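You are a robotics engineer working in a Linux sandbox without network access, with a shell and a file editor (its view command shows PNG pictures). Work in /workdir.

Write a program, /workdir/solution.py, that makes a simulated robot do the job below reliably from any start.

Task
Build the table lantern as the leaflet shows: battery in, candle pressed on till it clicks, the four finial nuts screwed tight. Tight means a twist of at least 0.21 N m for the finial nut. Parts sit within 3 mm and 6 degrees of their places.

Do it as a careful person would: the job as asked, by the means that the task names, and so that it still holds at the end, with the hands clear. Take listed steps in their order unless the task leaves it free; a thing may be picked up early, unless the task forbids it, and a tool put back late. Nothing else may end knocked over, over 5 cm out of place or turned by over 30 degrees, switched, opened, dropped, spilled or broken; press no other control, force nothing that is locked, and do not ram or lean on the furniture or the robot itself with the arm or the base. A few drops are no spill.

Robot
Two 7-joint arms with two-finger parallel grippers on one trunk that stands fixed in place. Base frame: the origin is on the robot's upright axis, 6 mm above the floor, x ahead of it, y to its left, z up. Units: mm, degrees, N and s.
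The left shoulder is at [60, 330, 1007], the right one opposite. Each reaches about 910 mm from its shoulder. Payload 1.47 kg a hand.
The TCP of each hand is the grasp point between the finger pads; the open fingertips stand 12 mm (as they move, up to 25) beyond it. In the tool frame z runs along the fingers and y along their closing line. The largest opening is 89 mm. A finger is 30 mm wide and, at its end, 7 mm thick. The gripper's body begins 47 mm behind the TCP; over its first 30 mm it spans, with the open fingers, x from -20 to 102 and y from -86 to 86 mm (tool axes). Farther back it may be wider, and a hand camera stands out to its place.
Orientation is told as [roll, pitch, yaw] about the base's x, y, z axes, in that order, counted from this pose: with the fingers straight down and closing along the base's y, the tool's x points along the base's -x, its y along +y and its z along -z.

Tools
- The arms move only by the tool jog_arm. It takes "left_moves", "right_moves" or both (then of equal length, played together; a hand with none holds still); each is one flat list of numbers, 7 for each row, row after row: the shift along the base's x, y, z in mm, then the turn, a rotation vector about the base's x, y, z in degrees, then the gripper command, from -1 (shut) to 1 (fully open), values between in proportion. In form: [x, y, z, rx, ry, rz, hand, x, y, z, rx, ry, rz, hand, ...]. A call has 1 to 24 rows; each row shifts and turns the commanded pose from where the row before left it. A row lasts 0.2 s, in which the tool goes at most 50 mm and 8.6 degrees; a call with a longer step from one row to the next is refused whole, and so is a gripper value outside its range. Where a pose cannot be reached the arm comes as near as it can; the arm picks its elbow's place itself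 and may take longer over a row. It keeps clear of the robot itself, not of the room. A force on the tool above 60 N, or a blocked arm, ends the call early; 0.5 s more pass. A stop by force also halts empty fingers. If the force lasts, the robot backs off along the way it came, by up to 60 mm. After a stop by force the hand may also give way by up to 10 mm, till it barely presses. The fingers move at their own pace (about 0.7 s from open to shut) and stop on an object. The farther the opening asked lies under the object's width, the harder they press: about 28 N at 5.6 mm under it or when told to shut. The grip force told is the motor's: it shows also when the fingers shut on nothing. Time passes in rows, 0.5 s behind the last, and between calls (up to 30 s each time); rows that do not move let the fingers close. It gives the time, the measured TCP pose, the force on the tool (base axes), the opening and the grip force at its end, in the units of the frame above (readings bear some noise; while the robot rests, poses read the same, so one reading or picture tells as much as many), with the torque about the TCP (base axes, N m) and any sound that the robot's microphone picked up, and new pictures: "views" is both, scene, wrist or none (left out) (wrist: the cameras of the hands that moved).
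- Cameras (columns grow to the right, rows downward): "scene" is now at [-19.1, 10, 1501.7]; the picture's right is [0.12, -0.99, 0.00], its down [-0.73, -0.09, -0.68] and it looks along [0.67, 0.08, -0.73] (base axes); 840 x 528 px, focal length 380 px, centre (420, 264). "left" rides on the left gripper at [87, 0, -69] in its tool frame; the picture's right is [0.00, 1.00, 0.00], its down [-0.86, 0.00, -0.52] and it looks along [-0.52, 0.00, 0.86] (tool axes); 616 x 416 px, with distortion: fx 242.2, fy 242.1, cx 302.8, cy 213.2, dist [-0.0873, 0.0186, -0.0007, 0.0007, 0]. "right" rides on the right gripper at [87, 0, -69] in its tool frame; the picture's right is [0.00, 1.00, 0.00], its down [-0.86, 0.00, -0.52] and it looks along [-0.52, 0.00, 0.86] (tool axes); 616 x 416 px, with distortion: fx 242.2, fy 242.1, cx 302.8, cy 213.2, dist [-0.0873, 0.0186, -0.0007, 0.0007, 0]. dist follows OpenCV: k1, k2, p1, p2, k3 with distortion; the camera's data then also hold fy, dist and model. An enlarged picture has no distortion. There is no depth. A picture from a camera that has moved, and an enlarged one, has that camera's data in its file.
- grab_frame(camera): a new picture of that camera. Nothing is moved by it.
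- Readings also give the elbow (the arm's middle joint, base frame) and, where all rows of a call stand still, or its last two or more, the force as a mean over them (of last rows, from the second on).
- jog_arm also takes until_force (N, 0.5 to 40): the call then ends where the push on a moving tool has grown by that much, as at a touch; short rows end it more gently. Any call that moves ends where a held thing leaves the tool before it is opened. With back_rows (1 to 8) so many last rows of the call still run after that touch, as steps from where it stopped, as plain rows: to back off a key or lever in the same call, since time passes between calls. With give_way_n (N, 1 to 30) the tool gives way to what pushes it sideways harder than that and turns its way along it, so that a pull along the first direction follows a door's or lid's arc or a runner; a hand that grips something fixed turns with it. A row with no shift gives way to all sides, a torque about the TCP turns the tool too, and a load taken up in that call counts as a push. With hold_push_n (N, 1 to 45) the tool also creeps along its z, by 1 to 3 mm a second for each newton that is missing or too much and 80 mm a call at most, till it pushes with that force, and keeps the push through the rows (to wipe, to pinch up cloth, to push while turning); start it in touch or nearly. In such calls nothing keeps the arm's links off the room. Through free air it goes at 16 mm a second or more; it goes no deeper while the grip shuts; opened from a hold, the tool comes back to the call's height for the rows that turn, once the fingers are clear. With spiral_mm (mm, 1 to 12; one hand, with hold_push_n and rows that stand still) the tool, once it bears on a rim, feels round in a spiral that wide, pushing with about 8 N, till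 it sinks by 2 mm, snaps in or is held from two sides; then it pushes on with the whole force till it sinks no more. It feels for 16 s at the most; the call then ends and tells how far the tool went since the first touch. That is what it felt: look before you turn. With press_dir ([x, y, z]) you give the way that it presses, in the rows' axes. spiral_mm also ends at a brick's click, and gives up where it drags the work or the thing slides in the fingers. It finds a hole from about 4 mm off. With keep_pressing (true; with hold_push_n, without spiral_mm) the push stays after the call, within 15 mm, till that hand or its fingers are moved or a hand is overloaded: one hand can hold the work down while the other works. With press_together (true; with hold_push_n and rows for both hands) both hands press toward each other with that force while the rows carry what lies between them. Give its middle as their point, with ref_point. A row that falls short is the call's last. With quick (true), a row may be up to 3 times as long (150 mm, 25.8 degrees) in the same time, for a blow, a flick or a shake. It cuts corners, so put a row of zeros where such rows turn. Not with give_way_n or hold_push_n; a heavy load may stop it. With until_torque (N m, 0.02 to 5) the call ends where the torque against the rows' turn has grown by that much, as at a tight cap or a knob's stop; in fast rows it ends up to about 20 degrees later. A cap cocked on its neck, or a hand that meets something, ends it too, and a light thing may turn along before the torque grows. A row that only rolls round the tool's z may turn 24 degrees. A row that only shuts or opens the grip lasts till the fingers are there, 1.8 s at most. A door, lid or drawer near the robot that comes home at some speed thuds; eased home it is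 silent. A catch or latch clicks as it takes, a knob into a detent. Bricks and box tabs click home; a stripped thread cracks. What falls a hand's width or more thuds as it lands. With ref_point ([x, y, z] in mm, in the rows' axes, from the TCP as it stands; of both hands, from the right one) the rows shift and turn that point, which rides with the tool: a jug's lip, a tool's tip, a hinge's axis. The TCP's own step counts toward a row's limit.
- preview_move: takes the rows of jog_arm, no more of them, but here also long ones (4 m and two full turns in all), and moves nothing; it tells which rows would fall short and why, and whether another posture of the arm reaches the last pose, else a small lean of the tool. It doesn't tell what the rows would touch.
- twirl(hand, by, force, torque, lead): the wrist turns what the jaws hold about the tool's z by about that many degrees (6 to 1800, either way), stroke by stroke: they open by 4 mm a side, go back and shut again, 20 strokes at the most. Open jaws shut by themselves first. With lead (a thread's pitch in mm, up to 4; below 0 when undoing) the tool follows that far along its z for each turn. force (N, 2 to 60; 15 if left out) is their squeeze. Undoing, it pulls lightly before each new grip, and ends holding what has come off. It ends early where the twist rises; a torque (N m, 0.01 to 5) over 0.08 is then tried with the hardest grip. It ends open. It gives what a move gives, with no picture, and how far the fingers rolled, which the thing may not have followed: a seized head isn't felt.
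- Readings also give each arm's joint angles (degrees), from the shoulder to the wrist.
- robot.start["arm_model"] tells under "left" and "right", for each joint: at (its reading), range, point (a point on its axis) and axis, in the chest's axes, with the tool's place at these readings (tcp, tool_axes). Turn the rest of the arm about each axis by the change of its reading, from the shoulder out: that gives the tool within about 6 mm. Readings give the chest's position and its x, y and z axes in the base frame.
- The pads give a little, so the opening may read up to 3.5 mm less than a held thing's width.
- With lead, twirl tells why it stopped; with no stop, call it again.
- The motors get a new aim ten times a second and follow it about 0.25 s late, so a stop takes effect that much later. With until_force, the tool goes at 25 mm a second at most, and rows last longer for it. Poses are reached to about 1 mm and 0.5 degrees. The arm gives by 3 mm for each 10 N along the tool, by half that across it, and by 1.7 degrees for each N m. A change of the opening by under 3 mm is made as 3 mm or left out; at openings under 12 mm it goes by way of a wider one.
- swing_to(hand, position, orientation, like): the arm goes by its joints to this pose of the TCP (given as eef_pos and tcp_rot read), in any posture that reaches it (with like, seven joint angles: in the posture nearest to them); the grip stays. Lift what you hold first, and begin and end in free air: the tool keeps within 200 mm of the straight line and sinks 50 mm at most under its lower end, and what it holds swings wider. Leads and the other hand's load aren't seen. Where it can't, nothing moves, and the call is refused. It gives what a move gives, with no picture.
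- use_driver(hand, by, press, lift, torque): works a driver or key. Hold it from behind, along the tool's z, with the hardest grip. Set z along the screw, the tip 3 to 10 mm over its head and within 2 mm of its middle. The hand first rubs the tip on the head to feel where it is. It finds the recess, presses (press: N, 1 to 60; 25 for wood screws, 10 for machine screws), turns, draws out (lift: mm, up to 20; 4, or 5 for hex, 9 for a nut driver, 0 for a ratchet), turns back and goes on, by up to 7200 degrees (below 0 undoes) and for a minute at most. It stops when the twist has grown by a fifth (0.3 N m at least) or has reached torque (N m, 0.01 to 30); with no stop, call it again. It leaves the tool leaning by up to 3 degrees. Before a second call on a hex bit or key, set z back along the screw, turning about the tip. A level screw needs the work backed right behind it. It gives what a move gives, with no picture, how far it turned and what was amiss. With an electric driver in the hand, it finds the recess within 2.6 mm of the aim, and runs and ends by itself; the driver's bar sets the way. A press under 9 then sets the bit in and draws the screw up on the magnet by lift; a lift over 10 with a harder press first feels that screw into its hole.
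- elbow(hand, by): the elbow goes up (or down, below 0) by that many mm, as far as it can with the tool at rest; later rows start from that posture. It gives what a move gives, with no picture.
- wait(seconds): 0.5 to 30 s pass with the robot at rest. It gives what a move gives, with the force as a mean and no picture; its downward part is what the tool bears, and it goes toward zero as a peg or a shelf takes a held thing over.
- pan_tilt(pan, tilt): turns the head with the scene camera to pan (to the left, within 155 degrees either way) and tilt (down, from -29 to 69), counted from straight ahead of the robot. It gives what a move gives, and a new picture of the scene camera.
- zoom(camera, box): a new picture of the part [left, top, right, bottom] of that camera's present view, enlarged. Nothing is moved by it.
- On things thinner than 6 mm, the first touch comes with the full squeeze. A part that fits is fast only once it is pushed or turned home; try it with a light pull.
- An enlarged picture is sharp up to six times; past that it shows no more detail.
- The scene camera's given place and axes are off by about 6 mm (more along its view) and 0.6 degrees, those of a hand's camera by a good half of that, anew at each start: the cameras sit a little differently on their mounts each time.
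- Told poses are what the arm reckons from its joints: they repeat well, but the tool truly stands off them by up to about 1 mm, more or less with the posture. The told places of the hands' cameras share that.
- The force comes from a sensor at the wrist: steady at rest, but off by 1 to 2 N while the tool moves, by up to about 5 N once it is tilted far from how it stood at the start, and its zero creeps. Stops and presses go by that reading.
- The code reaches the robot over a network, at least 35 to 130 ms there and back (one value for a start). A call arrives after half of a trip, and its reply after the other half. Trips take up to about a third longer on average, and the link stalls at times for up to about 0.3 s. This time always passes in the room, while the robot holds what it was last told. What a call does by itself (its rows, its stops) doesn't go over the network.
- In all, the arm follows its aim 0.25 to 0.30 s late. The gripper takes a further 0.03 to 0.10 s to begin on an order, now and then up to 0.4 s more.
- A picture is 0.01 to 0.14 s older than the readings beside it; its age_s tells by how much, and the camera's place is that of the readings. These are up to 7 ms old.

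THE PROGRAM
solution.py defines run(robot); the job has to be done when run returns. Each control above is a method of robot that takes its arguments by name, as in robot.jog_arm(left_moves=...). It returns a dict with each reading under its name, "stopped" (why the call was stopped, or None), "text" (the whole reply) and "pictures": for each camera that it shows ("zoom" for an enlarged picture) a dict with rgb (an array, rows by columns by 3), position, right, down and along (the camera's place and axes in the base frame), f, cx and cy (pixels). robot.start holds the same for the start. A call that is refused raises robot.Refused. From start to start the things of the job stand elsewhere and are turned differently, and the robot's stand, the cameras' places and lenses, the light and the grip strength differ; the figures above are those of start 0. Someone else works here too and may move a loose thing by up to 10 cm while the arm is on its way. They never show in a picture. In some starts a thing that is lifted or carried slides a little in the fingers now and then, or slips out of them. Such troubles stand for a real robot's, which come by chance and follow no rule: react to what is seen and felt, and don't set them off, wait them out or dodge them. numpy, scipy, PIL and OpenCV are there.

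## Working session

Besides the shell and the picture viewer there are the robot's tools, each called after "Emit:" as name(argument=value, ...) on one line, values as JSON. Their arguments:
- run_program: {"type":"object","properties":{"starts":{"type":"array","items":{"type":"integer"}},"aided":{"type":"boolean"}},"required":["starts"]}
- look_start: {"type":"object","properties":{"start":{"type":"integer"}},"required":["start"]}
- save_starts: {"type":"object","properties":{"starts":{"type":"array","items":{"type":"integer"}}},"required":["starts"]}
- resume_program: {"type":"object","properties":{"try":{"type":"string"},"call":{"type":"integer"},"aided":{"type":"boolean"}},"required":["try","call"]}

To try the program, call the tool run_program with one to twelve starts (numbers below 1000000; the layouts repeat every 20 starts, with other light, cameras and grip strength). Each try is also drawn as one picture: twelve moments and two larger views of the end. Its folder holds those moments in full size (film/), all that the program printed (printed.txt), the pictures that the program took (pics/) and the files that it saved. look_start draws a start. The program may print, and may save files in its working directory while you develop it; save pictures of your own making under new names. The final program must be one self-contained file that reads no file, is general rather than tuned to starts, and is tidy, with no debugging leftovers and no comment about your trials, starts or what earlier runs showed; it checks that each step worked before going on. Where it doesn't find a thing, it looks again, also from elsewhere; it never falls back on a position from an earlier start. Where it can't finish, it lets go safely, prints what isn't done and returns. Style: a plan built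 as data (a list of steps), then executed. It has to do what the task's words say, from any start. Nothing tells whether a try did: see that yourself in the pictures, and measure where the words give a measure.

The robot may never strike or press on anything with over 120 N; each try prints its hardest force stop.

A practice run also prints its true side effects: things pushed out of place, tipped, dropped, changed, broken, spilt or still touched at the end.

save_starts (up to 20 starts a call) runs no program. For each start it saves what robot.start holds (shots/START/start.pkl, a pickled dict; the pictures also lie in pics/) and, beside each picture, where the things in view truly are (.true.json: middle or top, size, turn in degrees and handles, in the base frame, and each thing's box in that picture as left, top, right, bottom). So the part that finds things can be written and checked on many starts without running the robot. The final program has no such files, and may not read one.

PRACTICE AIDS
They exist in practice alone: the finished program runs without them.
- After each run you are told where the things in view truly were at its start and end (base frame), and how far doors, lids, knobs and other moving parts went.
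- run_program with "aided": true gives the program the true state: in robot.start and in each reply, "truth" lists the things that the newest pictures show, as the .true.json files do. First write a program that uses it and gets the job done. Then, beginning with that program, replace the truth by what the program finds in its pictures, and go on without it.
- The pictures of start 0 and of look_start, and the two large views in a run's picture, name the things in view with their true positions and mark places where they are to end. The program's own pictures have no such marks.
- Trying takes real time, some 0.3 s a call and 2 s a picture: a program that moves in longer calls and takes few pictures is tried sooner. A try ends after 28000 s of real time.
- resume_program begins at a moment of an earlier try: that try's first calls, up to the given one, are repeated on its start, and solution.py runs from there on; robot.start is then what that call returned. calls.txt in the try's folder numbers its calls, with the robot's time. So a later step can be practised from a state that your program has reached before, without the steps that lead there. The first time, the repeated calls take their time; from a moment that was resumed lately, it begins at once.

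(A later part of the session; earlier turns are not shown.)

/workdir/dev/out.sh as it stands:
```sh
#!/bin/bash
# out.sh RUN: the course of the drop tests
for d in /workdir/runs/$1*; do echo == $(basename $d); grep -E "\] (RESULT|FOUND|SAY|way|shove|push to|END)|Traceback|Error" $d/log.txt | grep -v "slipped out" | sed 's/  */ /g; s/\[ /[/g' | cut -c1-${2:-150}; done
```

```bash
cd /workdir/dev; cat src/60_take.py src/65_push.py
```

```text
# ---------------------------------------------------------------- choosing a grip

BRINK = 14.0        # a board that lies over the table's edge keeps its middle this far inside


@dataclass
class Way:
    """How a part is handled: by which hand, its pose in the tool frame, and how it is turned when taken and when put."""
    part: Part
    hand: Hand
    hold: np.ndarray
    take: np.ndarray = None
    put: np.ndarray = None
    fall: float = 0.0
    placed: bool = False

    @property
    def width(self):
        return self.part.kind.width_along(self.hold[1, :3])

    @property
    def gape(self):
        return self.width + self.part.kind.play


def hold_for(kind, grip, lean):
    """The part's pose in the tool frame, from where the fingertips' lowest corner has to be."""
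    sin, cos, span = np.sin(np.radians(lean)), np.cos(np.radians(lean)), kind.shoulder - kind.tips
    corner = max((span / 2 - 16 * sin) * sin / cos - 16 * cos, -0.22 * span * cos / max(sin, 1e-6)), 0, kind.tips
    return inv(shift(*grip) @ shift(*corner) @ pointing(0, lean) @ shift(16, 0, -fingertips(kind.width)))


def usual_ways(job, part, leans):
    return [Way(part, hand, hold_for(part.kind, grip, lean))
            for hand in job.hands_for(part.place) for grip in part.kind.grips for lean in leans]


def makeshift_ways(job, part, pose):
    """Ways to take a part that lies anyhow: from every side, as deep as the things around it allow. The best come first."""
    kind, options = part.kind, []
    things = [thing for thing in job.things(part) if Body(kind.shape, pose).gap([thing], 50) < 50]
    for take, (facing, spots, bite), lean in itertools.product(kind.symmetries, kind.faces, range(0, 360, 15)):
        frame, width = facing @ turn(y=lean), kind.width_along(facing[:3, 1])
        tool = pose @ take @ frame
        if tilt_of(tool @ DOWN) > TILT_LIMIT:
            continue
        xs, _, zs = carry(inv(frame), spots).T
        sides = np.linspace(xs.min() - 8, xs.max() + 8, 9 if lean else 27)
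        covered = np.abs(xs - sides[:, None]) < 14.5
        firsts = np.where(covered, zs, np.inf).min(1)
        ys = np.linspace(width / 2 + 2.5, (width + kind.play) / 2 + 7, 4)
        starts = [(side + x, y, first - 25) for side, first in zip(sides, firsts) for x in range(-16, 17, 4) for y in (*ys, *-ys)]
        starts, rays = carry(tool, starts), np.tile(tool[:3, 2], (len(starts), 1))
        rooms = np.min([thing.hits(starts, rays, 1.4) for thing in things], axis=0).reshape(len(sides), -1).min(1) - 25
        for (side, under, first, room), depth in itertools.product(zip(sides, covered, firsts, rooms), (20, 12)):
            if depth < 20 and room < depth + 3:
                continue
            tips = min(first + min(room, depth), zs[under].max() + 8)
            held = under & (zs < tips - bite)
            span = np.hypot(np.ptp(xs[held]), np.ptp(zs[held])) if held.any() else 0
            if span >= 6:
                ease = min(span, 20) + 2 * min(tips - first, 10) - (tilt_of(tool @ DOWN) / 18) ** 2 - (tilt_of(frame @ DOWN) / 35) ** 2
                options.append((ease, take, inv(frame @ shift(side, 0, tips - fingertips(width)))))
    options.sort(key=lambda option: -option[0])
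    return [Way(part, hand, hold, take) for _, take, hold in options for hand in job.hands_for(pose[:3, 3])]


def approach(tool):
    """From where the hand comes to this pose: a finger that has to get under a part comes along its own axis."""
    return tool @ shift(z=-40 * (abs(tool[2, 1]) > 0.15))


def merit(job, way, pose, rise=12.0):
    """How well the hand can hold the part at this pose and rise from there; None where it cannot."""
    hand, things = way.hand, job.things(way.part)
    tool = pose @ inv(way.hold)
    top, near = shift(z=rise) @ tool, approach(tool)
    if not all(map(hand.reaches, (tool, top, near))) or hand.body(tool, way.gape).gap(things, 2) < 1.2:
        return None
    room = hand.body(shift(z=8) @ near, way.gape).gap(things, 10)
    passage = (hand.body(shift(z=height) @ near, way.gape) for height in (0, 30, 70, 120))
    if room < 4 or hand.forearm(tool).gap(things, 5) < 5 or any(body.gap([*things, Body(way.part.shape, pose)], 1) < 1 for body in passage):
        return None
    return 3 * room + min(hand.slack(tool), hand.slack(top), 25) - abs(hand.roll(tool)) / 10


def best_of(options):
    """The option of the highest merit among (merit, option) pairs, or None."""
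    return max((pair for pair in options if pair[0] is not None), key=lambda pair: pair[0], default=(None, None))[1]


def plan_take(job, way, pose):
    """Tells whether the part can be taken at this pose. Boards sit loosely in their slots, so the hand may tip them a little."""
    kind = way.part.kind
    for tips in ((0,), (-3, 3)) if kind.store == "rack" else ((0,),):
        takes = [spin @ turn(x=tip) for spin in kind.symmetries for tip in tips]
        way.take = best_of((merit(job, way, pose @ take), take) for take in takes)
        if way.take is not None:
            return True
    return False


def plan_put(job, way, seat):
    """Tells whether the part can be led to the seat, or so near it that it slides home by itself."""
    kind = way.part.kind
    for fall in np.arange(0, kind.fall + 1, 5):
        lowest, rise = job.lantern.pose @ seat @ shift(z=fall), kind.gates[0] + 6 - fall
        put = best_of((merit(job, way, lowest @ spin, rise), spin) for spin in kind.turns)
        if put is not None:
            way.put, way.fall = put, fall + 3 * (fall > 0)
            return True
    return False


def direct_way(job, part, pose, seat):
    """A way to take the part at this pose and to seat it in the same grip, or None."""
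    ways = usual_ways(job, part, part.kind.leans)
    return next((way for way in ways if plan_take(job, way, pose) and plan_put(job, way, seat)), None)


def any_ways(job, part, pose):
    """All ways in which the part can be taken at this pose."""
    yield from (way for way in usual_ways(job, part, (0, 10, 20, 30, 45)) if plan_take(job, way, pose))
    yield from (way for way in makeshift_ways(job, part, pose) if merit(job, way, pose @ way.take) is not None)


def free_spots(job, part, standing):
    """Poses in easy reach at which the part would stand or lie freely, the nearest first.

    Boards stand in the rack, or lie over the table's edge, where their faces can be gripped."""
    kind, things, table = part.kind, job.things(part), job.table.pose
    spots = [job.stores[kind.store].pose @ home for home in kind.homes if standing]
    if kind.store == "rack":
        spots += [table @ shift(BRINK, y) @ kind.lying(yaw) for y in range(-540, 541, 60) for yaw in (45, 135) if not standing]
    else:
        restings = [np.eye(4)] if standing else [kind.lying(yaw) for yaw in range(0, 360, 90) if kind.topples]
        for x, y, resting in itertools.product(range(30, 260, 20), range(-300, 401, 20), restings):
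            spot = table @ shift(x, y)
            floors = floor_under(things, patch(spot, *np.ptp(carry(resting, kind.shape.corners)[:, :2], axis=0) + 20))
            if np.ptp(floors) < 1 and abs(floors[0] - spot[2, 3]) < PLATE + 2 and x > 0.7 * kind.height:
                spots.append(shift(z=floors[0] - spot[2, 3]) @ spot @ resting)
    free = []
    for spot in sorted(spots, key=lambda spot: norm(spot[:3, 3] - part.place)):
        if (max(hand.slack(shift(*spot[:3, 3] + 40 * UP) @ DOWN) for hand in job.hands) > 3 * MARGIN
                and all(norm(step_between(spot, other)) > 35 for other in free)
                and Body(kind.shape, shift(z=7 if kind.store == "tray" else 17) @ spot).gap(things, 7) > 6):
            free.append(spot)
    return free


def plan_rest(job, way, spots, seat):
    """The first of the spots at which the part can be put down and taken anew for its seat, and its pose as it is let go.

    Squat parts may be let go leaning, since they right themselves. Spots that lead nowhere are struck from the list."""
    part, kind = way.part, way.part.kind
    leans = (0, 25, -25) if kind in (BATTERY, NUT) and spots and tilt_of(spots[0]) < 1 and tilt_of(way.hold @ DOWN) > 50 else (0,)
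    fingers = way.hand.body(inv(way.hold), way.gape)
    fingers = carry(fingers.pose, fingers.shape.skin[fingers.shape.skin[:, 2] > -20])
    for lean, spot in itertools.product(leans, spots[:]):
        poses = [spot @ spin @ shift(z=kind.width / 2 * np.sin(np.radians(abs(lean)))) @ turn(y=lean) for spin in kind.turns]
        floor = Body(kind.shape, spot).corners[:, 2].min()
        pose = best_of((merit(job, way, pose), pose) for pose in poses if (fingers @ pose[2, :3]).min() + pose[2, 3] > floor + 1)
        if pose is not None:
            if seat is None or direct_way(job, part, spot, seat) or tilt_of(spot) > 1 and relay_way(job, part, spot, seat, (True,)):
                return spot, pose
            spots[:] = [other for other in spots if other is not spot]
    return None


def relay_way(job, part, pose, seat, stances=(True, False)):
    """A way to take the part at this pose and to put it down, standing or else lying, where it can be gripped better."""
    for standing in stances:
        spots = free_spots(job, part, standing)
        for way in any_ways(job, part, pose):
            if plan_rest(job, way, spots, seat):
                return way
    return None


def choose_way(job, parts, seat):
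    ways = (plan(job, part, part.straightened, seat) for plan in (direct_way, relay_way) for part in parts)
    return next(filter(None, ways), None)
# ---------------------------------------------------------------- pushing a part to where it can be gripped

STRIDE = 5.0
PINCH = 3.5         # N
STANCES = ((90, 0), (-90, 0), (0, 44), (180, 44), (0, 0), (180, 0))     # roll against the push, and opening
SLANTS = [(0, 0), (0, 15), (0, 35), (20, 0), (-20, 0), (20, 20), (-20, 20), (35, 0), (-35, 0), (0, 55)]   # sideways, outward


class Relief:
    """The heights of the things on the table, as seen from above."""
    CORNER, CELL, CELLS = np.array([300.0, -760.0]), 2.0, (340, 760)

    def __init__(self, things):
        self.heights = np.zeros(self.CELLS, np.float32)
        for index in range(self.CELLS[0]):
            cells = np.c_[np.full(self.CELLS[1], index), np.arange(self.CELLS[1])]
            starts, rays = np.c_[self.CORNER + self.CELL * cells, np.full(len(cells), 2000)], np.tile(-UP, (len(cells), 1))
            self.heights[index] = 2000 - np.min([thing.hits(starts, rays) for thing in things], axis=0, initial=2000)
        self.swollen = cv2.dilate(self.heights, np.ones((3, 3)))

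    def lifts(self, points, offsets, wary=False):
        """How far the points, moved by each offset, have to be raised to rest on the things; wary keeps them clear of steps."""
        cells = (points[:, :2] + np.asarray(offsets)[:, None, :2] - self.CORNER) / self.CELL
        xs, ys = np.moveaxis(np.clip(np.round(cells), 0, np.subtract(self.CELLS, 1)).astype(int), -1, 0)
        return ((self.swollen if wary else self.heights)[xs, ys] - points[:, 2]).max(1)


def underside(body, pitch, inset=0):
    """Points of the body as seen from below, without the outermost inset rows."""
    low, high = body.corners.min(0) - pitch, body.corners.max(0) + pitch
    xs, ys = np.mgrid[low[0]:high[0]:pitch, low[1]:high[1]:pitch]
    zs = body.hits(np.c_[xs.ravel(), ys.ravel(), 0 * xs.ravel()], np.tile(UP, (xs.size, 1))).reshape(xs.shape)
    return np.dstack([xs, ys, zs])[cv2.erode(np.isfinite(zs).astype(np.uint8), np.ones((2 * inset + 1,) * 2)) > 0]


@dataclass
class Stance:
    """A hand behind a part, with its fingertips at height 0. They bear on the part between its sole and its brim."""
    hand: Hand
    opening: float
    tool: np.ndarray
    sole: float
    brim: float
    keen: bool      # the fingers lead with their square sides, at their lowest edge

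    @cached_property
    def below(self):
        body = self.hand.body(self.tool, self.opening)
        skin = carry(self.tool, body.shape.skin)
        return np.r_[underside(body, 5), skin[skin[:, 2] < 45]]


@dataclass
class Push:
    """A straight push of a part that has been moved by offset. With a side, it rears a board up against a wall at its end."""
    offset: np.ndarray
    yaw: float
    length: float
    side: float = 0.0
    reared: np.ndarray = None
    stance: Stance = None
    height: float = 0.0

    @property
    def toward(self):
        return carry(turn(z=self.yaw), (1, 0, 0))

    def arc(self, height):
        """The way of the board's free edge from this height up, as seen from the foot of the wall."""
        angles = np.linspace(np.arcsin(np.clip(height / self.side, 0, 1)), np.pi / 2, 9)
        return self.side * (np.outer(np.sin(angles), UP) - np.outer(np.cos(angles), self.toward))


class Pusher:
    """Finds the shortest series of pushes after which a part can be gripped."""

    def __init__(self, job, part):
        self.job, self.part, self.relief = job, part, Relief(job.things(part))
        self.skin, self.below = carry(part.pose, part.shape.skin), underside(part, 1.5, inset=1)
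        self.board = part.kind.store == "rack"
        self.yaws = [yaw_of(thing.pose) + angle for thing in (*job.stores.values(), job.lantern)
                     for angle in range(0, 360, 45 if thing is job.lantern else 90)]

    def inside(self, offsets):
        return carry(inv(self.job.table.pose), self.part.middle + offsets)[..., 0]

    @lru_cache
    def stances(self, yaw):
        part, found = self.part, []
        frame = upright(*part.middle[:2], 0, yaw)
        xs, ys, zs = carry(inv(frame), self.skin).T
        for (aside, out), (roll, opening), hand in itertools.product(SLANTS, STANCES, self.job.hands_for(part.middle)):
            tool = turn(*carry(turn(z=wrap(yaw, 90)), (aside, -out, 0))) @ pointing(yaw + roll)
            fingers = carry(inv(turn(z=yaw)) @ tool, hand_shape(opening).skin)
            lowest = fingers[:, 2].min()
            tips = fingers[fingers[:, 2] < lowest + 4]
            ahead = np.abs(ys) < np.ptp(tips[:, 1]) / 2 + 3
            if np.ptp(ys) < opening + 25 * (opening > 0) or opening and abs(tool[2, 1]) > 0.03:
                continue
            near = fingers[fingers[:, 2] < lowest + np.ptp(zs[ahead]) + 1]
            tool = shift(*carry(frame, (xs[ahead].min() - 4 - near[:, 0].max(), -tips[:, 1].mean(), -lowest))) @ tool
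            rear = zs[ahead & (xs < xs[ahead].min() + 6)]
            if abs(hand.roll(tool)) < ROLL_LIMIT and hand.body(shift(z=rear.min()) @ tool, opening).gap([part], 1) == 1:
                keen = roll % 180 == 0 and tips[tips[:, 2] < lowest + 1, 0].max() > tips[:, 0].max() - 1.5
                found.append(Stance(hand, opening, tool, rear.min(), rear.max() - 2.5, keen))
        return found

    def pushes(self, offset):
        """The pushes for which the part itself has room."""
        lengths = np.arange(0, 91, STRIDE)
        for yaw in self.yaws:
            offsets = offset + np.outer(lengths, carry(turn(z=yaw), (1, 0, 0)))
            brink = BRINK if self.board and not self.part.stands else min(self.inside(offset), 70)
            blocked = (np.diff(self.relief.lifts(self.below, offsets)) > 1.5) | (self.inside(offsets[1:]) < brink)
            room = lengths[np.argmax(np.r_[blocked, True])]
            yield from (Push(offset, yaw, length) for length in {15, 30, 60, room} if 15 <= length <= room)
            if self.board and abs(self.part.pose[2, 1]) > 0.6:
                yield from self.rearings(offset, yaw, room)

    def rearings(self, offset, yaw, room):
        """The push that rears the board up, if a side of the rack or the tray stands square across its way."""
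        part, kind = self.part, self.part.kind
        floor = self.skin[:, 2].min() + np.diff(self.relief.lifts(self.below, [0 * offset, offset]))[0]
        frame = upright(*(part.middle + offset)[:2], floor, yaw)
        starts, rays = carry(frame, [(0, y, z) for y in (-25, 0, 25) for z in (3, 7)]), np.tile(frame[:3, 0], (6, 1))
        walls = np.min([store.hits(starts, rays) for store in self.job.stores.values()], axis=0)
        half = carry(inv(frame), self.skin + offset)[:, 0].max()
        if walls.max() < half + room + 2 * STRIDE and np.ptp(walls) < 0.5:
            sideways = abs(part.pose[:3, 0] @ frame[:3, 0]) > 0.71
            side = np.ptp(kind.shape.corners, axis=0)[0 if sideways else 2]
            reared = frame @ upright(walls[0] - 2.5, 0, side / 2, 90) @ turn(y=90 * sideways) @ shift(z=-kind.height / 2)
            yield Push(offset, yaw, max(walls[0] + half - side, 0), side, reared)

    def equip(self, push):
        """Gives the push a stance and a height at which the hand has room all the way; tells whether there is one."""
        offsets = push.offset + np.outer(np.linspace(0, push.length + 4, int(push.length / STRIDE) + 2), push.toward)
        levels = np.minimum.accumulate(self.relief.lifts(self.below, offsets)) - self.relief.lifts(self.below, 0 * offsets[:1])
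        for stance in self.stances(push.yaw):
            rough = shift(*offsets[0] + (stance.sole + levels[0]) * UP) @ stance.tool
            if push.side and not stance.keen or not stance.hand.reaches(rough):
                continue
            height = max(self.relief.lifts(stance.below, offsets, wary=True).max() + 1.2, stance.sole + levels[-1] - 9 * (push.side > 0))
            route = np.r_[offsets[[0, -1]], offsets[-1] + push.arc(1)[1:] - push.arc(1)[0] if push.side else np.zeros((0, 3))]
            if (height < stance.brim + levels[-1] and (self.relief.lifts(stance.below, route, wary=True) < height + route[:, 2]).all()
                    and all(stance.hand.reaches(shift(*offset + height * UP) @ stance.tool) for offset in route)):
                push.stance, push.height = stance, height
                return True
        return False

    def first_push(self):
        job, part, order, visited = self.job, self.part, itertools.count(), {(0, 0)}
        queue = [(0, next(order), 0, None, None)]
        while queue and len(visited) < (500 if part.kind is PANEL else 150):
            _, _, cost, push, first = heapq.heappop(queue)
            end = push.offset + push.length * push.toward if push else np.zeros(3)
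            if push:
                cell = tuple(np.round(end[:2] / 14))
                if not push.side and cell in visited or not self.equip(push):
                    continue
                pose = push.reared if push.side else shift(*end + self.relief.lifts(self.below, [end])[0] * UP) @ part.pose
                hopeless = part.kind is PANEL and abs(pose[2, 1]) > 0.9 and self.inside(end) > BRINK + 10
                if not hopeless and any(any_ways(job, part, pose)):
                    log("push to", end, cost, len(visited), push.side)
                    return first
                if push.side:
                    continue
                visited.add(cell)
            for step in self.pushes(end):
                total = cost + 50 + step.length
                heapq.heappush(queue, (total - 150 * (step.side == part.kind.height), next(order), total, step, first or step))
        return None


def rear_up(hand, toward, arc):
    """Raises a board along the arc, keeping it pinched between the foot of the wall and a fingertip set low on its edge."""
    start = hand.pose[:3, 3]
    hand.jog([np.r_[ahead * toward + up * UP, 0, 0, 0] for ahead, up in ((-2, 0), (0, -3.2), (0, 0), (2.5, 0), (1.5, 0.5))])
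    for here, there in [(arc[0], arc[0])] * 3 + list(zip(arc, arc[1:])):
        strut = here / norm(here)
        excess = min((hand.force - hand.tare) @ strut - PINCH, PINCH)
        hand.jog([np.r_[there - here + 0.4 * excess * strut, 0, 0, 0] / 2] * 2)
    hand.jog([np.r_[(start + 1.02 * (arc[-1] - arc[0]) - hand.pose[:3, 3]) * (1, 1, 0), 0, 0, 0] / 3] * 3)
    hand.move(12 * UP, 1)


def shove(job, part, push):
    """Pushes the part with the fingertips, which first feel for what is under them, and finds it again."""
    hand, tool = job.use(push.stance.hand), shift(z=push.height) @ push.stance.tool
    log("shove", hand.side, push.stance.opening, to_vector(tool), push.yaw, push.length, push.side, push.height - job.table.place[2])
    hand.travel(hand.eased(shift(z=part.corners[:, 2].max() + 30 - push.height) @ tool, (0, 0, 25)), job.things(), push.stance.opening)
    if not hand.follow([shift(z=5) @ tool], 4, until_force=5):
        lift = hand.pose[2, 3] + 1.5 - tool[2, 3] if hand.follow([shift(z=-4) @ tool], 1, until_force=3) else 0
        hand.follow([shift(z=lift) @ tool])
        hand.tare = hand.force
        pinched = hand.move((push.length + 4 + 20 * (push.side > 0)) * push.toward, 2, until_force=5)
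        if pinched and push.side and np.abs(np.cross(UP, push.toward) @ part.pose[:3, :3]).max() > 0.96:
            floor = Body(part.shape, push.reared).corners[:, 2].min()
            rear_up(hand, push.toward, push.arc(max(push.height + lift - 1.5, push.stance.sole) - floor))
        else:
            hand.move(2 * UP - 4 * push.toward)
    before = part.middle
    job.lose(part)
    take_stock(job)
    if norm(part.middle - before) < 6:
        hand.failures.append(tool)
```

```bash
cd /workdir/dev; cat src/70_seat.py src/90_plan.py
```

```text
# ---------------------------------------------------------------- taking, carrying and putting down

LOOPS = (1.0, 1.5, 2.0, 2.5, 3.0)   # radii with which a blocked part feels for its way


def take(job, way):
    """Picks the part up."""
    part, kind, hand = way.part, way.part.kind, job.use(way.hand)
    near = approach(part.straightened @ way.take @ inv(way.hold))
    bottom, top = np.sort(part.corners[:, 2])[[0, -1]] - carry(near, hand.body(near, way.gape).shape.skin)[:, 2].min()
    hand.travel(hand.eased(shift(z=max(top + 22, bottom + 85)) @ near, way.hold[:3, 3]), job.things(), way.gape)
    sight_loose(job, part)
    pose = part.straightened @ way.take
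    tool = pose @ inv(way.hold)
    near = shift(*kind.height * (part.pose - part.straightened)[:3, 2]) @ approach(tool)
    if not hand.follow([hand.eased(shift(z=top + 6) @ near, way.hold[:3, 3]), near, *stretch(near, tool)], 5, until_force=5):
        hand.settle(tool, tolerance=0.5)
    arrived = norm(step_between(hand.pose, tool)) < 3
    if arrived:
        hand.grip(0)
    if not way.width - 4 < hand.opening < way.width + 2:
        hand.failures.append(tool)
        hand.grip(way.gape)
        hand.follow([approach(hand.pose)], 10)
        job.lose(part)
        raise Setback(f"the fingers {'did not close on' if arrived else 'met something beside'} the {kind.name}")
    job.loose.remove(part)
    job.way, hand.load, hand.hold = way, part, inv(hand.pose) @ pose
    hand.hold[1, 3] = way.hold[1, 3]
    hand.move(14 * UP, 5)


def sight_hold(job, hand, views):
    """Measures how the part sits in the fingers; it may have slid down or swung between the pads."""
    part, pads = hand.load, hand.pose @ shift(z=17)
    part.pose = hand.pose @ hand.hold
    spread, pivot = np.array([2, 0.6, 2, 0.8, 2, 0.8 * (part.kind.fold > 0)]), carry(inv(part.pose), pads[:3, 3])
    for drops, swings in (((0,), (0,)), ((-4, 0, 4, 8, 12), (-8, -4, 0, 4, 8))):
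        starts = [shift(z=-drop) @ pads @ turn(y=swing) @ inv(pads) @ hand.pose @ hand.hold for drop in drops for swing in swings]
        part.pose = hand.pose @ hand.hold
        share = fit_best(views, part, starts, job.things(), spread, 2.5, pivot)
        if share > 0.7:
            break
    hand.hold = inv(hand.pose) @ part.pose
    part.expect(0.3 * spread, pivot)


def sight_lantern(job, views, others):
    """Fits the lantern, and the far cameras to it."""
    lantern = job.lantern
    lantern.pose = upright(*lantern.place[:2], job.table.place[2], yaw_of(lantern.pose))
    fit(views, [lantern.expect((1.5, 1.5, 0.6, 0, 0, 0.6))], others, slack=3)
    if support(views, lantern, others, least=0) < SEEN:
        raise Setback("the lantern is not where it was")
    for view in views:
        view.sag.expect(view.sag.spread / 4)


def sight_load(job, hand, seat, close):
    """Measures the held part and the lantern in the same pictures; from close by, only the mouth of the guide counts."""
    part, lantern = hand.load, job.lantern
    mouth = carry(seat @ shift(z=part.kind.gates[0]), part.shape.corners[::2])
    views = job.views(np.r_[part.corners, carry(lantern.pose, mouth)], 14)
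    sight_lantern(job, views, [part, *job.loose])
    sight_hold(job, hand, views)
    if close:
        near = Body(lantern.shape.between(mouth.min(0) - 20, mouth.max(0) + 20), lantern.pose, (1, 1, 0.6, 0, 0, 0.3))
        for view in views[1:]:
            view.sag.expect(FAR_SAG)
        fit(views, [part, near], job.loose, slack=1.2)
        lantern.pose, hand.hold = near.pose, inv(hand.pose) @ part.pose


def tool_over(hand, target, height):
    """The tool's pose that holds its load this high over the target."""
    return hand.eased(shift(z=height) @ target @ inv(hand.hold), hand.hold[:3, 3])


def aim(hand, target, height):
    goal = tool_over(hand, target, height)
    if hand.follow([goal], 4, until_force=5):
        raise Setback(f"the {hand.load.kind.name} met something on its way down")
    hand.settle(goal, hand.hold[:3, 3])
    hand.tare = hand.force
    log("aimed", to_vector(inv(target) @ hand.load.pose))


def bring_over(job, way, seat):
    """Sets the held part exactly over the mouth of its guide."""
    hand, lantern, gate = way.hand, job.lantern, way.part.kind.gates[0]
    clear, put = lantern.shape.corners[-1, 2] + 20 - seat[2, 3], None
    while put is None or not np.allclose(put, way.put):
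        put = way.put
        hand.travel(tool_over(hand, lantern.pose @ seat @ put, clear), job.things())
        sight_load(job, hand, seat @ put, close=False)
        if way.part.shape.apart(way.hold, hand.hold) > 3:
            way.hold = hand.hold
            plan_put(job, way, seat)
    descent = [tool_over(hand, lantern.pose @ seat @ put, height) for height in np.linspace(clear, gate + 14, 5)]
    if hand.follow(descent, 5, until_force=5):
        raise Setback(f"the {way.part.kind.name} met something on its way down")
    sight_load(job, hand, seat @ put, close=True)
    aim(hand, lantern.pose @ seat @ put, gate + 3)


def wriggle(hand, radius, guided):
    """Presses lightly and leads the held part's foot round a small loop; a guided part is swayed about the grip."""
    start, foot = hand.pose, hand.load.place
    size = norm(hand.load.shape.corners[-1, :2])
    poses = []
    for index in range(11):
        offset = carry(turn(z=45 * index + 100 * radius), (radius * (0 < index < 10), 0, 0))
        twist = min(30 * radius / size, 2.5) * np.sin(0.4 * np.pi * index) * (hand.load.kind.fold > 0)
        sway = np.degrees(np.cross(offset, UP) / (start[2, 3] - foot[2])) if guided else np.zeros(3)
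        poses.append(stepped(start, np.r_[offset * (not guided) - 2 * UP, sway + twist * UP]))
    hand.follow(poses)


def lower(hand, target, gates, goal, enough):
    """Lowers the held part toward the goal's height over the target, slowly at each gate.

    Where it is blocked above the height that is enough, it feels for its way. Returns the height that it got to."""
    part, blocked_at, tries = hand.load, np.inf, 0
    while True:
        hand.relax()
        height, steps = part.place[2] - target[2, 3], []
        while height > goal or not steps:
            pace = 1 if any(-2 < height - gate < 8 for gate in (*gates, 0)) else min(5, max(1, height - goal))
            steps.append(np.r_[0, 0, -pace, 0, 0, 0])
            height -= pace
        hand.jog(steps, until_force=3.5)
        height = part.place[2] - target[2, 3]
        log("lower", goal, to_vector(inv(target) @ part.pose), hand.force - hand.tare)
        if height < enough:
            return height
        blocked_at, tries = height, 0 if height < blocked_at - 2 else tries + 1
        if tries == len(LOOPS):
            raise Setback(f"the {part.kind.name} does not go in")
        hand.relax()
        wriggle(hand, LOOPS[tries], guided=part.kind is POST and height < 60)


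def put_down(job, seat):
    """Puts the held part on a free spot, from which it can be taken anew for this seat."""
    way, hand, part = job.way, job.way.hand, job.way.part
    rest = plan_rest(job, way, free_spots(job, part, True), seat) or plan_rest(job, way, free_spots(job, part, False), seat)
    if rest is None:
        raise Setback(f"there is no room to put the {part.kind.name} down")
    spot, pose = rest
    gate = 10 * (part.kind.store == "rack")
    hand.travel(tool_over(hand, pose, gate + 25), job.things())
    sight_hold(job, hand, job.views(part.corners))
    aim(hand, pose, gate + 4)
    lower(hand, pose, (gate,), goal=-5, enough=5)
    hand.let_go()
    part.pose = spot
    job.loose.insert(0, part)
    job.way = None


def make_room(job, parts):
    """Pushes one of the parts, none of which can be gripped where it is."""
    for part in sorted(parts, key=lambda part: part.stands):
        push = Pusher(job, part).first_push()
        if push:
            return shove(job, part, push)
    job.lose(parts[0])
    raise Setback(f"the {parts[0].kind.name} lies where it cannot be gripped")


def fetch(job, kind, seat):
    """Gets a part of this kind into a grip in which it can be seated. One that lies by the lantern comes first."""
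    for _ in range(24):
        if job.way is None:
            parts = [part for part in job.loose if part.kind is kind]
            parts = [part for part in parts if part.gap([job.lantern]) < 15] or parts
            way = choose_way(job, parts, seat)
            if way is None:
                make_room(job, parts)
            else:
                log("way", way.hand.side, to_vector(way.hold), "direct" * (way.put is not None))
                take(job, way)
        elif job.way.put is None:
            put_down(job, seat)
        else:
            return job.way
    raise Impasse(f"the {kind.name} cannot be gripped for its seat")


# ---------------------------------------------------------------- seating and fastening

TIGHT = 0.21        # N m
SNUG = 0.27         # N m, the twist aimed at
FIRM = 48.0         # N, enough for any push fit
SEATED = 2.0        # mm


def set_home(job, way, seat):
    """Guides the part down to its seat, or as far as the hand can follow it."""
    hand, kind = way.hand, way.part.kind
    if way.fall:
        lower(hand, job.lantern.pose @ seat, kind.gates, goal=way.fall, enough=kind.fall + 6)
    elif lower(hand, job.lantern.pose @ seat, kind.gates, goal=-6, enough=6) > SEATED:
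        sight_load(job, hand, seat, close=False)
        lower(hand, job.lantern.pose @ seat, kind.gates, goal=-6, enough=SEATED)


def set_on(job, way, seat):
    """Sets the part on what it is to be fastened to."""
    gates = way.part.kind.gates
    lower(way.hand, job.lantern.pose @ seat, gates, goal=gates[0] - 9, enough=gates[0] - 2)


def start_in(job, way, seat):
    """Starts the battery in its tight ring."""
    way.hand.move(-6 * UP, 1, until_force=3)
    way.hand.press(9)


def inspect(job, part, seat):
    """Looks how high a part that has been let go sits over its seat; it counts as lost if it is not there."""
    lantern, kind = job.lantern, part.kind
    if job.busy:
        job.busy.rise(lantern.place[2] + max(lantern.shape.corners[-1, 2], seat[2, 3] + kind.height + 8) + 42)
    starts = [lantern.pose @ seat @ shift(z=height) for height in np.arange(0, min(kind.gates[0], 70) + 2, 4)]
    last, part.pose = part.pose, starts[0]
    views = job.views(np.r_[part.corners, carry(starts[-1], part.shape.corners)], 25)
    sight_lantern(job, views, [part, *job.loose])
    if fit_best(views, part, starts, job.things(), (0.7, 0.7, 2, 1, 1, 1.5 * (kind.fold > 0)), 2) < CLEARLY_SEEN - 0.02:
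        part.pose, job.way = last, None
        job.lost.append(part)
        raise Setback(f"the {kind.name} is not on its seat")
    log("inspect", kind.name, to_vector(inv(lantern.pose @ seat) @ part.pose))
    return (inv(lantern.pose @ seat) @ part.pose)[2, 3]


def come_onto(job, part, seat, opening, tips):
    """Brings an upright hand over a placed part, with its fingertips so high above the part's underside."""
    hold = inv(shift(*part.kind.grips[0][:2], tips) @ DOWN @ shift(z=-fingertips(opening)))
    target = upright(*(job.lantern.pose @ seat)[:2, 3], part.place[2], yaw_of(job.lantern.pose @ seat))
    for hand in sorted(job.hands, key=lambda hand: hand is not job.busy):
        spin = best_of((merit(job, Way(part, hand, hold), target @ spin, 4), spin) for spin in part.kind.turns)
        if spin is not None:
            break
    else:
        raise Setback(f"no hand can get at the {part.kind.name}")
    clear = max(job.lantern.corners[-1, 2], part.corners[:, 2].max()) + 15 - target[2, 3] - tips
    job.use(hand).travel(hand.eased(shift(z=clear) @ target @ spin @ inv(hold), hold[:3, 3]), [*job.things(), part])
    hand.grip(max(opening, 30))
    height = inspect(job, part, seat)
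    tool = job.lantern.pose @ seat @ shift(z=height) @ spin @ inv(hold)
    hand.grip(opening)
    if hand.follow([hand.eased(shift(z=rise) @ tool, hold[:3, 3]) for rise in np.linspace(clear, 0, 5)], 5, until_force=5):
        raise Setback(f"the fingers met something above the {part.kind.name}")
    hand.settle(tool, hold[:3, 3], tolerance=0.5)
    hand.tare = hand.force
    return hand


def press_on_top(job, part, seat, opening, top, force, done=lambda: False):
    """Presses with the fingertips on the part, top mm above its underside."""
    hand = come_onto(job, part, seat, opening, top + 5)
    hand.move(-10 * UP, 1.5, until_force=4)
    hand.press(force, done)
    hand.move(8 * UP, 4)


def nudge(job, part, seat, height):
    """Helps a part down that has stuck short of its seat."""
    press_on_top(job, part, seat, 9 * (part.kind is POST), part.kind.height, 12)


def press_in(job, part, seat, height):
    press_on_top(job, part, seat, 0, 21, FIRM)


def click_on(job, part, seat, height):
    def clicked():
        return any(word in sound for sound in job.link.sounds for word in ("snap", "click"))
    if not clicked() or height > SEATED:
        press_on_top(job, part, seat, 20, 55, FIRM, clicked)
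    if not clicked():
        raise Setback("the candle does not click")


def turning(degrees, rows=1):
    return [np.r_[0, 0, 0, -degrees * UP]] * rows


def regrip_nut(hand):
    """Turns the open hand back and takes the hardest grip; returns the torque that it read before."""
    hand.grip(NUT.width + NUT.play)
    hand.jog(turning(min(hand.roll(hand.pose) - 50, 0) / 12, 12) + turning(0))
    idle = hand.torque[2]
    hand.grip(0)
    hand.relax()
    return idle


def tighten(job, hand):
    """Turns the nut on by small steps and returns the most twist that it has borne.

    It stops where the lantern turns along. Where the pads slip early, they hold better in a long brisk stroke."""
    idle, twists, yaw = regrip_nut(hand), [0.0], yaw_of(job.lantern.pose)
    for step in range(1, 13):
        hand.jog(turning(4) + turning(0, 2))
        twists.append(hand.torque[2] - idle)
        if step % 3 == 0:
            relocate(job, job.lantern, "lantern")
        if np.mean(twists[-2:]) >= SNUG or abs(wrap(yaw_of(job.lantern.pose) - yaw)) > 4:
            log("twists", np.array(twists))
            log("along", wrap(yaw_of(job.lantern.pose) - yaw))
            return max(twists)
    log("twists", np.array(twists))
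    log("along", wrap(yaw_of(job.lantern.pose) - yaw))
    for asked in (SNUG, TIGHT + 0.03, TIGHT + 0.01):
        regrip_nut(hand)
        if max(twists) < asked and "torque" in str(hand.jog(turning(8, 8), until_torque=asked)):
            twists.append(asked)
        hand.jog(turning(16, 6))
    log("stroke", max(twists))
    return max(twists)


def screw_tight(job, part, seat, height):
    """Runs the nut down its thread and tightens it."""
    hand = come_onto(job, part, seat, NUT.width + NUT.play, NUT.tips)
    for _ in range(4):
        if job.link("twirl", hand=hand.side, by=1800, force=20, torque=0.12, lead=1.0)["stopped"]:
            break
    twist = tighten(job, hand)
    hand.grip(NUT.width + NUT.play)
    relocate(job, job.lantern, "lantern")
    if twist < TIGHT:
        raise Setback(f"the nut bears only {twist:.2f} N m")


def mount(job, kind, index, insert, fasten):
    """Fetches a part, seats it, fastens it and checks it; after a setback it goes on from where the part is."""
    seat = kind.seats[index]
    way = fetch(job, kind, seat)
    part = way.part
    if way.hand.load is not None:
        bring_over(job, way, seat)
        job.link.sounds.clear()
        way.placed = True
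        insert(job, way, seat @ way.put)
        way.hand.let_go()
    height = inspect(job, part, seat)
    if fasten is not nudge or height > SEATED:
        fasten(job, part, seat, height)
        if inspect(job, part, seat) > SEATED:
            raise Setback(f"the {kind.name} does not sit down on its seat")
    job.lantern.shape = Shape().include(job.lantern.shape).include(kind.shape, seat)
    job.seated.append((kind, seat))
    job.way = None
# ---------------------------------------------------------------- the plan

@dataclass
class Step:
    name: str
    action: callable
    arguments: tuple = ()


PLAN = [
    Step("find the kit", survey),
    Step("draw the base within reach", draw_base),
    Step("calibrate the cameras", calibrate),
    Step("battery in", mount, (BATTERY, 0, start_in, press_in)),
    Step("candle pressed on", mount, (CANDLE, 0, set_on, click_on)),
    *(Step(f"post {index + 1}", mount, (POST, index, set_home, nudge)) for index in range(4)),
    *(Step(f"skirt board {index + 1}", mount, (SKIRT, index, set_home, nudge)) for index in range(4)),
    *(Step(f"lattice panel {index + 1}", mount, (PANEL, index, set_home, nudge)) for index in range(4)),
    Step("top frame", mount, (FRAME, 0, set_home, nudge)),
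    *(Step(f"finial nut {index + 1} tight", mount, (NUT, index, set_on, screw_tight)) for index in range(4)),
    Step("roof", mount, (ROOF, 0, set_home, nudge)),
    Step("hands clear", Job.rest),
]
ATTEMPTS = 10


def back_off(job):
    """Draws the working hand straight up; a held part that will not come along is left where it sticks."""
    hand = job.busy
    if hand is None or job.table is None:
        return
    top = job.lantern.corners[-1, 2] + 20
    if hand.load is not None and hand.load.place[2] < top - 5:
        if "force" in str(hand.rise(hand.pose[2, 3] + top - hand.load.place[2], until_force=12)) and hand.force[2] < -5:
            hand.let_go()
    if hand.load is None:
        hand.grip(max(hand.asked, min(hand.opening + 12, OPEN)))
        hand.rise(top + 45)


def regroup(job, attempt):
    """Gets ready for another attempt; a part still in the hand is given a new grip at every second one."""
    back_off(job)
    if job.busy and job.busy.load is not None:
        relocate(job, job.lantern, "lantern")
        if attempt % 2 == 0:
            job.way.hold, job.way.put = job.busy.hold, None
    elif len(job.stores) == 2:
        if job.way and not job.way.placed:
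            job.lost.append(job.way.part)
            job.way = None
        take_stock(job)


def perform(job, step):
    for attempt in range(ATTEMPTS):
        try:
            if attempt:
                regroup(job, attempt)
            step.action(job, *step.arguments)
            return True
        except Setback as setback:
            print(f"{step.name}: {setback}")
        except Impasse as impasse:
            print(f"{step.name}: {impasse}")
            break
    return False


def give_up(job):
    """Puts down what is held and takes the hands away."""
    def unload(job):
        if job.busy and job.busy.load is not None:
            put_down(job, None)
    for action in (back_off, unload, back_off, Job.rest):
        try:
            action(job)
        except Setback as setback:
            print(f"giving up: {setback}")


def execute(job, plan):
    for index, step in enumerate(plan):
        if not perform(job, step):
            give_up(job)
            print("Not done:", "; ".join(left.name for left in plan[index:]))
            return
    print("The lantern is built.")


def run(robot):
    execute(Job(robot), PLAN)
```

```bash
cd /workdir/dev; ls /workdir/runs | tail -5; grep -n -i "force" /workdir/runs/054_start7/calls.txt | grep -v until_force | cut -c1-250 | head; ./out.sh 054_start7 | grep SAY | cut -c1-200 | uniq | head -20; ls /workdir/runs/054_start7 | tr '\n' ' '; cat o_route.py; cat c_loop.py
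```

```text
051_start4
052_start4
053_start4
054_start6
054_start7
[1679] SAY finial nut 3 tight: the finial nut lies where it cannot be gripped
[1724] SAY finial nut 3 tight: the finial nut lies where it cannot be gripped
[1769] SAY finial nut 3 tight: the finial nut lies where it cannot be gripped
[1814] SAY finial nut 3 tight: the finial nut lies where it cannot be gripped
[1885] SAY finial nut 3 tight: the finial nut lies where it cannot be gripped
[2108] SAY finial nut 4 tight: the fingers met something beside the finial nut
[2293] SAY finial nut 4 tight: the finial nut lies where it cannot be gripped
[2729] SAY The lantern is built.
calls.txt cfg.pkl dbg_0005_track.jpg dbg_0011_fit.jpg dbg_0011_track.jpg dbg_0018_track.jpg dbg_0020_track.jpg dbg_0022_track.jpg dbg_0033_track.jpg dbg_0042_track.jpg dbg_0051_track.jpg dbg_0060_track.jpg dbg_0069_track.jpg dbg_0078_track.jpg dbg_0087_track.jpg dbg_0111_fit.jpg dbg_0111_track.jpg dbg_0134_fit.jpg dbg_0134_track.jpg dbg_0140_fit.jpg dbg_0143_fit.jpg dbg_0146_fit.jpg dbg_0156_best.jpg dbg_0156_track.jpg dbg_0165_best.jpg dbg_0182_best.jpg dbg_0182_track.jpg dbg_0191_best.jpg dbg_0197_best.jpg dbg_0197_fit.jpg dbg_0222_best.jpg dbg_0229_best.jpg dbg_0271_best.jpg dbg_0278_best.jpg dbg_0278_track.jpg dbg_0287_best.jpg dbg_0293_best.jpg dbg_0293_fit.jpg dbg_0302_best.jpg dbg_0309_best.jpg dbg_0328_best.jpg dbg_0335_best.jpg dbg_0335_track.jpg dbg_0347_best.jpg dbg_0352_best.jpg dbg_0352_fit.jpg dbg_0368_best.jpg dbg_0373_best.jpg dbg_0373_track.jpg dbg_0382_best.jpg dbg_0387_best.jpg dbg_0387_fit.jpg dbg_0399_best.jpg dbg_0404_best.jpg dbg_0404_track.jpg dbg_0413_best.jpg dbg_0418_best.jpg dbg_0418_fit.jpg dbg_0436_best.jpg dbg_0445_best.jpg dbg_0450_best.jpg dbg_0450_track.jpg dbg_0460_best.jpg dbg_0465_best.jpg dbg_0465_fit.jpg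 dbg_0482_best.jpg dbg_0491_best.jpg dbg_0501_best.jpg dbg_0501_track.jpg dbg_0511_best.jpg dbg_0516_best.jpg dbg_0516_fit.jpg dbg_0529_best.jpg dbg_0534_best.jpg dbg_0534_track.jpg dbg_0543_best.jpg dbg_0548_best.jpg dbg_0548_fit.jpg dbg_0558_best.jpg dbg_0563_best.jpg dbg_0563_track.jpg dbg_0574_best.jpg dbg_0579_best.jpg dbg_0579_fit.jpg dbg_0594_best.jpg dbg_0600_best.jpg dbg_0600_track.jpg dbg_0612_best.jpg dbg_0617_best.jpg dbg_0617_fit.jpg dbg_0633_best.jpg dbg_0638_best.jpg dbg_0638_track.jpg dbg_0653_best.jpg dbg_0658_best.jpg dbg_0658_fit.jpg dbg_0672_best.jpg dbg_0677_best.jpg dbg_0677_track.jpg dbg_0686_best.jpg dbg_0691_best.jpg dbg_0691_fit.jpg dbg_0709_best.jpg dbg_0714_best.jpg dbg_0714_track.jpg dbg_0723_best.jpg dbg_0728_best.jpg dbg_0728_fit.jpg dbg_0745_best.jpg dbg_0750_best.jpg dbg_0750_track.jpg dbg_0759_best.jpg dbg_0764_best.jpg dbg_0764_fit.jpg dbg_0781_best.jpg dbg_0792_best.jpg dbg_0792_track.jpg dbg_0807_track.jpg dbg_0811_track.jpg dbg_0815_track.jpg dbg_0826_best.jpg dbg_0830_best.jpg dbg_0837_best.jpg dbg_0837_track.jpg dbg_0852_track.jpg dbg_0856_track.jpg dbg_0860_track.jpg dbg_0871_best.jpg dbg_0875_best.jpg dbg_0882_best.jpg dbg_0882_track.jpg dbg_0892_best.jpg dbg_0897_best.jpg dbg_0897_fit.jpg dbg_0907_best.jpg dbg_0914_best.jpg dbg_0914_track.jpg dbg_0929_track.jpg dbg_0933_track.jpg dbg_0937_track.jpg dbg_0948_best.jpg dbg_0952_best.jpg dbg_0959_best.jpg dbg_0959_track.jpg dbg_0969_best.jpg dbg_0980_best.jpg dbg_0980_track.jpg dbg_0991_best.jpg dbg_1001_best.jpg dbg_1001_track.jpg dbg_1016_track.jpg dbg_1020_track.jpg dbg_1024_track.jpg dbg_1035_best.jpg dbg_1039_best.jpg dbg_1046_best.jpg dbg_1046_track.jpg dbg_1055_best.jpg dbg_1072_best.jpg dbg_1072_track.jpg dbg_1082_best.jpg dbg_1091_best.jpg dbg_1091_track.jpg dbg_1107_track.jpg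 dbg_1111_track.jpg dbg_1115_track.jpg dbg_1126_best.jpg dbg_1130_best.jpg dbg_1137_best.jpg dbg_1137_track.jpg dbg_1148_best.jpg dbg_1157_best.jpg dbg_1157_track.jpg dbg_1166_best.jpg dbg_1171_best.jpg dbg_1171_fit.jpg dbg_1186_best.jpg dbg_1192_best.jpg dbg_1207_track.jpg dbg_1212_track.jpg dbg_1217_best.jpg dbg_1222_best.jpg dbg_1222_track.jpg dbg_1240_track.jpg dbg_1244_track.jpg dbg_1248_track.jpg dbg_1259_best.jpg dbg_1263_best.jpg dbg_1270_best.jpg dbg_1270_track.jpg dbg_1285_track.jpg dbg_1289_track.jpg dbg_1293_track.jpg dbg_1304_best.jpg dbg_1308_best.jpg dbg_1315_best.jpg dbg_1315_track.jpg dbg_1336_track.jpg dbg_1340_track.jpg dbg_1344_track.jpg dbg_1355_best.jpg dbg_1359_best.jpg dbg_1366_best.jpg dbg_1366_track.jpg dbg_1378_best.jpg dbg_1387_best.jpg dbg_1387_track.jpg dbg_1396_best.jpg dbg_1401_best.jpg dbg_1401_fit.jpg dbg_1417_best.jpg dbg_1423_best.jpg dbg_1438_track.jpg dbg_1445_track.jpg dbg_1452_track.jpg dbg_1457_best.jpg dbg_1462_best.jpg dbg_1462_track.jpg dbg_1480_track.jpg dbg_1484_track.jpg dbg_1488_track.jpg dbg_1499_best.jpg dbg_1503_best.jpg dbg_1510_best.jpg dbg_1510_track.jpg dbg_1526_track.jpg dbg_1530_track.jpg dbg_1534_track.jpg dbg_1545_best.jpg dbg_1549_best.jpg dbg_1553_best.jpg dbg_1567_best.jpg dbg_1571_best.jpg dbg_1575_best.jpg dbg_1579_best.jpg dbg_1593_best.jpg dbg_1597_best.jpg dbg_1604_best.jpg dbg_1604_track.jpg dbg_1615_best.jpg dbg_1625_best.jpg dbg_1625_track.jpg dbg_1642_track.jpg dbg_1646_track.jpg dbg_1650_track.jpg dbg_1661_best.jpg dbg_1675_best.jpg dbg_1679_best.jpg dbg_1687_track.jpg dbg_1691_track.jpg dbg_1695_track.jpg dbg_1706_best.jpg dbg_1720_best.jpg dbg_1724_best.jpg dbg_1732_track.jpg dbg_1736_track.jpg dbg_1740_track.jpg dbg_1751_best.jpg dbg_1765_best.jpg dbg_1769_best.jpg dbg_1777_track.jpg dbg_1781_track.jpg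 dbg_1785_track.jpg dbg_1796_best.jpg dbg_1810_best.jpg dbg_1814_best.jpg dbg_1822_track.jpg dbg_1826_track.jpg dbg_1830_track.jpg dbg_1841_best.jpg dbg_1855_best.jpg dbg_1859_best.jpg dbg_1863_best.jpg dbg_1867_best.jpg dbg_1881_best.jpg dbg_1885_best.jpg dbg_1896_best.jpg dbg_1896_track.jpg dbg_1914_track.jpg dbg_1918_track.jpg dbg_1922_track.jpg dbg_1933_best.jpg dbg_1937_best.jpg dbg_1941_best.jpg dbg_1945_best.jpg dbg_1949_best.jpg dbg_1953_best.jpg dbg_1967_best.jpg dbg_1971_best.jpg dbg_1978_best.jpg dbg_1978_track.jpg dbg_1996_track.jpg dbg_2000_track.jpg dbg_2004_track.jpg dbg_2015_best.jpg dbg_2019_best.jpg dbg_2035_track.jpg dbg_2039_track.jpg dbg_2043_track.jpg dbg_2054_best.jpg dbg_2058_best.jpg dbg_2073_track.jpg dbg_2077_track.jpg dbg_2081_track.jpg dbg_2092_best.jpg dbg_2096_best.jpg dbg_2106_best.jpg dbg_2106_track.jpg dbg_2118_track.jpg dbg_2122_track.jpg dbg_2126_track.jpg dbg_2137_best.jpg dbg_2141_best.jpg dbg_2156_track.jpg dbg_2160_track.jpg dbg_2164_track.jpg dbg_2175_best.jpg dbg_2179_best.jpg dbg_2194_track.jpg dbg_2198_track.jpg dbg_2202_track.jpg dbg_2213_best.jpg dbg_2217_best.jpg dbg_2224_best.jpg dbg_2224_track.jpg dbg_2234_best.jpg dbg_2251_best.jpg dbg_2251_track.jpg dbg_2266_track.jpg dbg_2270_track.jpg dbg_2274_track.jpg dbg_2285_best.jpg dbg_2289_best.jpg dbg_2293_best.jpg dbg_2300_track.jpg dbg_2304_track.jpg dbg_2308_track.jpg dbg_2319_best.jpg dbg_2323_best.jpg dbg_2342_track.jpg dbg_2346_track.jpg dbg_2350_track.jpg dbg_2361_best.jpg dbg_2365_best.jpg dbg_2387_track.jpg dbg_2391_track.jpg dbg_2395_track.jpg dbg_2406_best.jpg dbg_2410_best.jpg dbg_2425_track.jpg dbg_2429_track.jpg dbg_2433_track.jpg dbg_2444_best.jpg dbg_2448_best.jpg dbg_2463_track.jpg dbg_2467_track.jpg dbg_2471_track.jpg dbg_2482_best.jpg dbg_2486_best.jpg dbg_2493_best.jpg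 dbg_2493_track.jpg dbg_2503_best.jpg dbg_2513_best.jpg dbg_2513_track.jpg dbg_2525_best.jpg dbg_2536_best.jpg dbg_2536_track.jpg dbg_2546_best.jpg dbg_2551_best.jpg dbg_2551_fit.jpg dbg_2561_best.jpg dbg_2567_best.jpg dbg_2585_track.jpg dbg_2591_track.jpg dbg_2596_best.jpg dbg_2607_best.jpg dbg_2607_track.jpg dbg_2623_track.jpg dbg_2627_track.jpg dbg_2631_track.jpg dbg_2642_best.jpg dbg_2646_best.jpg dbg_2653_best.jpg dbg_2653_track.jpg dbg_2669_track.jpg dbg_2673_track.jpg dbg_2677_track.jpg dbg_2688_best.jpg dbg_2692_best.jpg dbg_2699_best.jpg dbg_2699_track.jpg dbg_2710_best.jpg dbg_2715_best.jpg dbg_2715_fit.jpg dbg_2725_best.jpg film film.png log.txt pics printed.txt rec.pkl solution.py state_00.pkl state_01.pkl state_02.pkl state_03.pkl state_04.pkl state_05.pkl state_06.pkl state_07.pkl state_08.pkl state_09.pkl state_10.pkl state_11.pkl state_12.pkl state_13.pkl state_14.pkl state_15.pkl state_16.pkl state_17.pkl state_18.pkl state_19.pkl state_20.pkl state_21.pkl state_22.pkl state_23.pkl state_31.pkl state_32.pkl state_33.pkl state_34.pkl state_35.pkl state_36.pkl state_37.pkl state_38.pkl state_39.pkl state_40.pkl state_41.pkl state_42.pkl state_43.pkl state_44.pkl state_45.pkl state_46.pkl import replay; from o_lib import *; from o_plan import route
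import time
replay._PICS[0]=False
for f in sys.argv[1:]:
    run,step=f.split(':'); 
    if not os.path.exists(rundir(run)+'/state_%s.pkl'%step): continue
    job=state(run,int(step))[1]; replay._mend(job); replay._JOB[0]=job
    part=job.loose[-1]; kind=part.kind
    # other strays are taken away
    job.loose=[p for p in job.loose if p is part or min(norm(p.place-(job.stores[p.kind.store].pose@h)[:3,3]) for h in p.kind.homes)<8]
    t=time.time(); replay._LOG[0]=open('/dev/null','w')
    desc='%s %s at %s up %s'%(f[4:],kind.name.split()[0],(part.middle-job.table.place[2]*UP).round(),part.pose[2,:3])
    try: r=route(job,kind,kind.seats[0],[part])[0]
    except Exception as e:
        import traceback; r=traceback.format_exc()[-600:]
    sys.stdout.write('%s: %s %.0fs\n'%(desc,r,time.time()-t)); sys.stdout.flush()
# drop-and-recover test: each step of the given kinds has its part dropped n times before it is seated
_T={'left':0,'part':None,'n':0,'dice':None}; _bring=bring_over; _choose=choose_way; _perform2=perform; _room=make_room; _hunt=hunt
def _save(job,k):
    with open('state_%02d.pkl'%k,'wb') as f: _P(f).dump((_N[0],job))
def bring_over(job,way,seat):
    if _T['part'] is not None: log('RESULT',_T['n'],way.part.kind.name,'regained')
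    if _T['left']>0:
        _T['left']-=1; _T['n']+=1; _T['part']=way.part; _T['fresh']=True; _DROP[0]=_T['dice'].uniform(*_CFG.get('share',(0.05,1)))
    _bring(job,way,seat)
def choose_way(job,parts,seat):
    live=[p for p in job.loose if p.kind is parts[0].kind and not getattr(p,'dead',0)]
    if not live: raise Impasse('none left')
    t=_time.process_time(); way=_choose(job,[p for p in live if p is _T['part']] or live,seat); log('chose in %.0f s'%(_time.process_time()-t)); return way
def make_room(job,parts): _room(job,[_T['part']] if _T['part'] else parts)
def hunt(job,part):
    _hunt(job,part); log('FOUND',_T['n'],part.kind.name,(part.middle-job.table.place[2]*UP).round(1),'up',part.pose[2,:3],_truth(job,part))
    if _T.pop('fresh',0): _save(job,30+_T['n']); log('STEP',30+_T['n'],'found, in step',_T['step'])
def perform(job,step):
    _T['dice']=_T['dice'] or np.random.default_rng(int(abs(sum(job.link.reading['left_eef_pos']))*10)+_CFG.get('seed',0)); _T['step']=PLAN.index(step)
    kind=step.arguments[0] if step.arguments else None
    _T['left']=_CFG.get('drops',{}).get(kind.name.split()[-1],0) if kind else 0; _T['part']=job.loose[-1] if _CFG.pop('stray',0) else None
    if _perform2(job,step): 
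        if kind: log('RESULT',_T['n'],kind.name,'seated')
        return True
    if kind is None or _CFG.get('once'): return False
    log('RESULT',_T['n'],kind.name,'FAILED'); give_up(job); job.lost=[]; job.way=None
    if _T['part'] is not None: _T['part'].dead=1
    return True
def _lays(*poses):
    """instead of being dropped, the parts are let go at these poses (functions of job)"""
    poses=list(poses); inner=bring_over
    def over(job,way,seat):
        if _T['left']>0 and poses:
            if _T['part'] is not None: log('RESULT',_T['n'],way.part.kind.name,'regained')
            _T['left']-=1; _T['n']+=1; _T['part']=way.part; _T['fresh']=True; pose=poses.pop(0)(job); hand=way.hand
            pose=min((pose@s for s in way.part.kind.turns),key=lambda p:abs(hand.roll(p@inv(hand.hold))))
            hand.travel(tool_over(hand,pose,0),job.things()); hand.load=None; hand.grip(70); hand.move(100*UP); raise Setback('laid down')
        _T['left']=0; inner(job,way,seat)
    globals()['bring_over']=over
```

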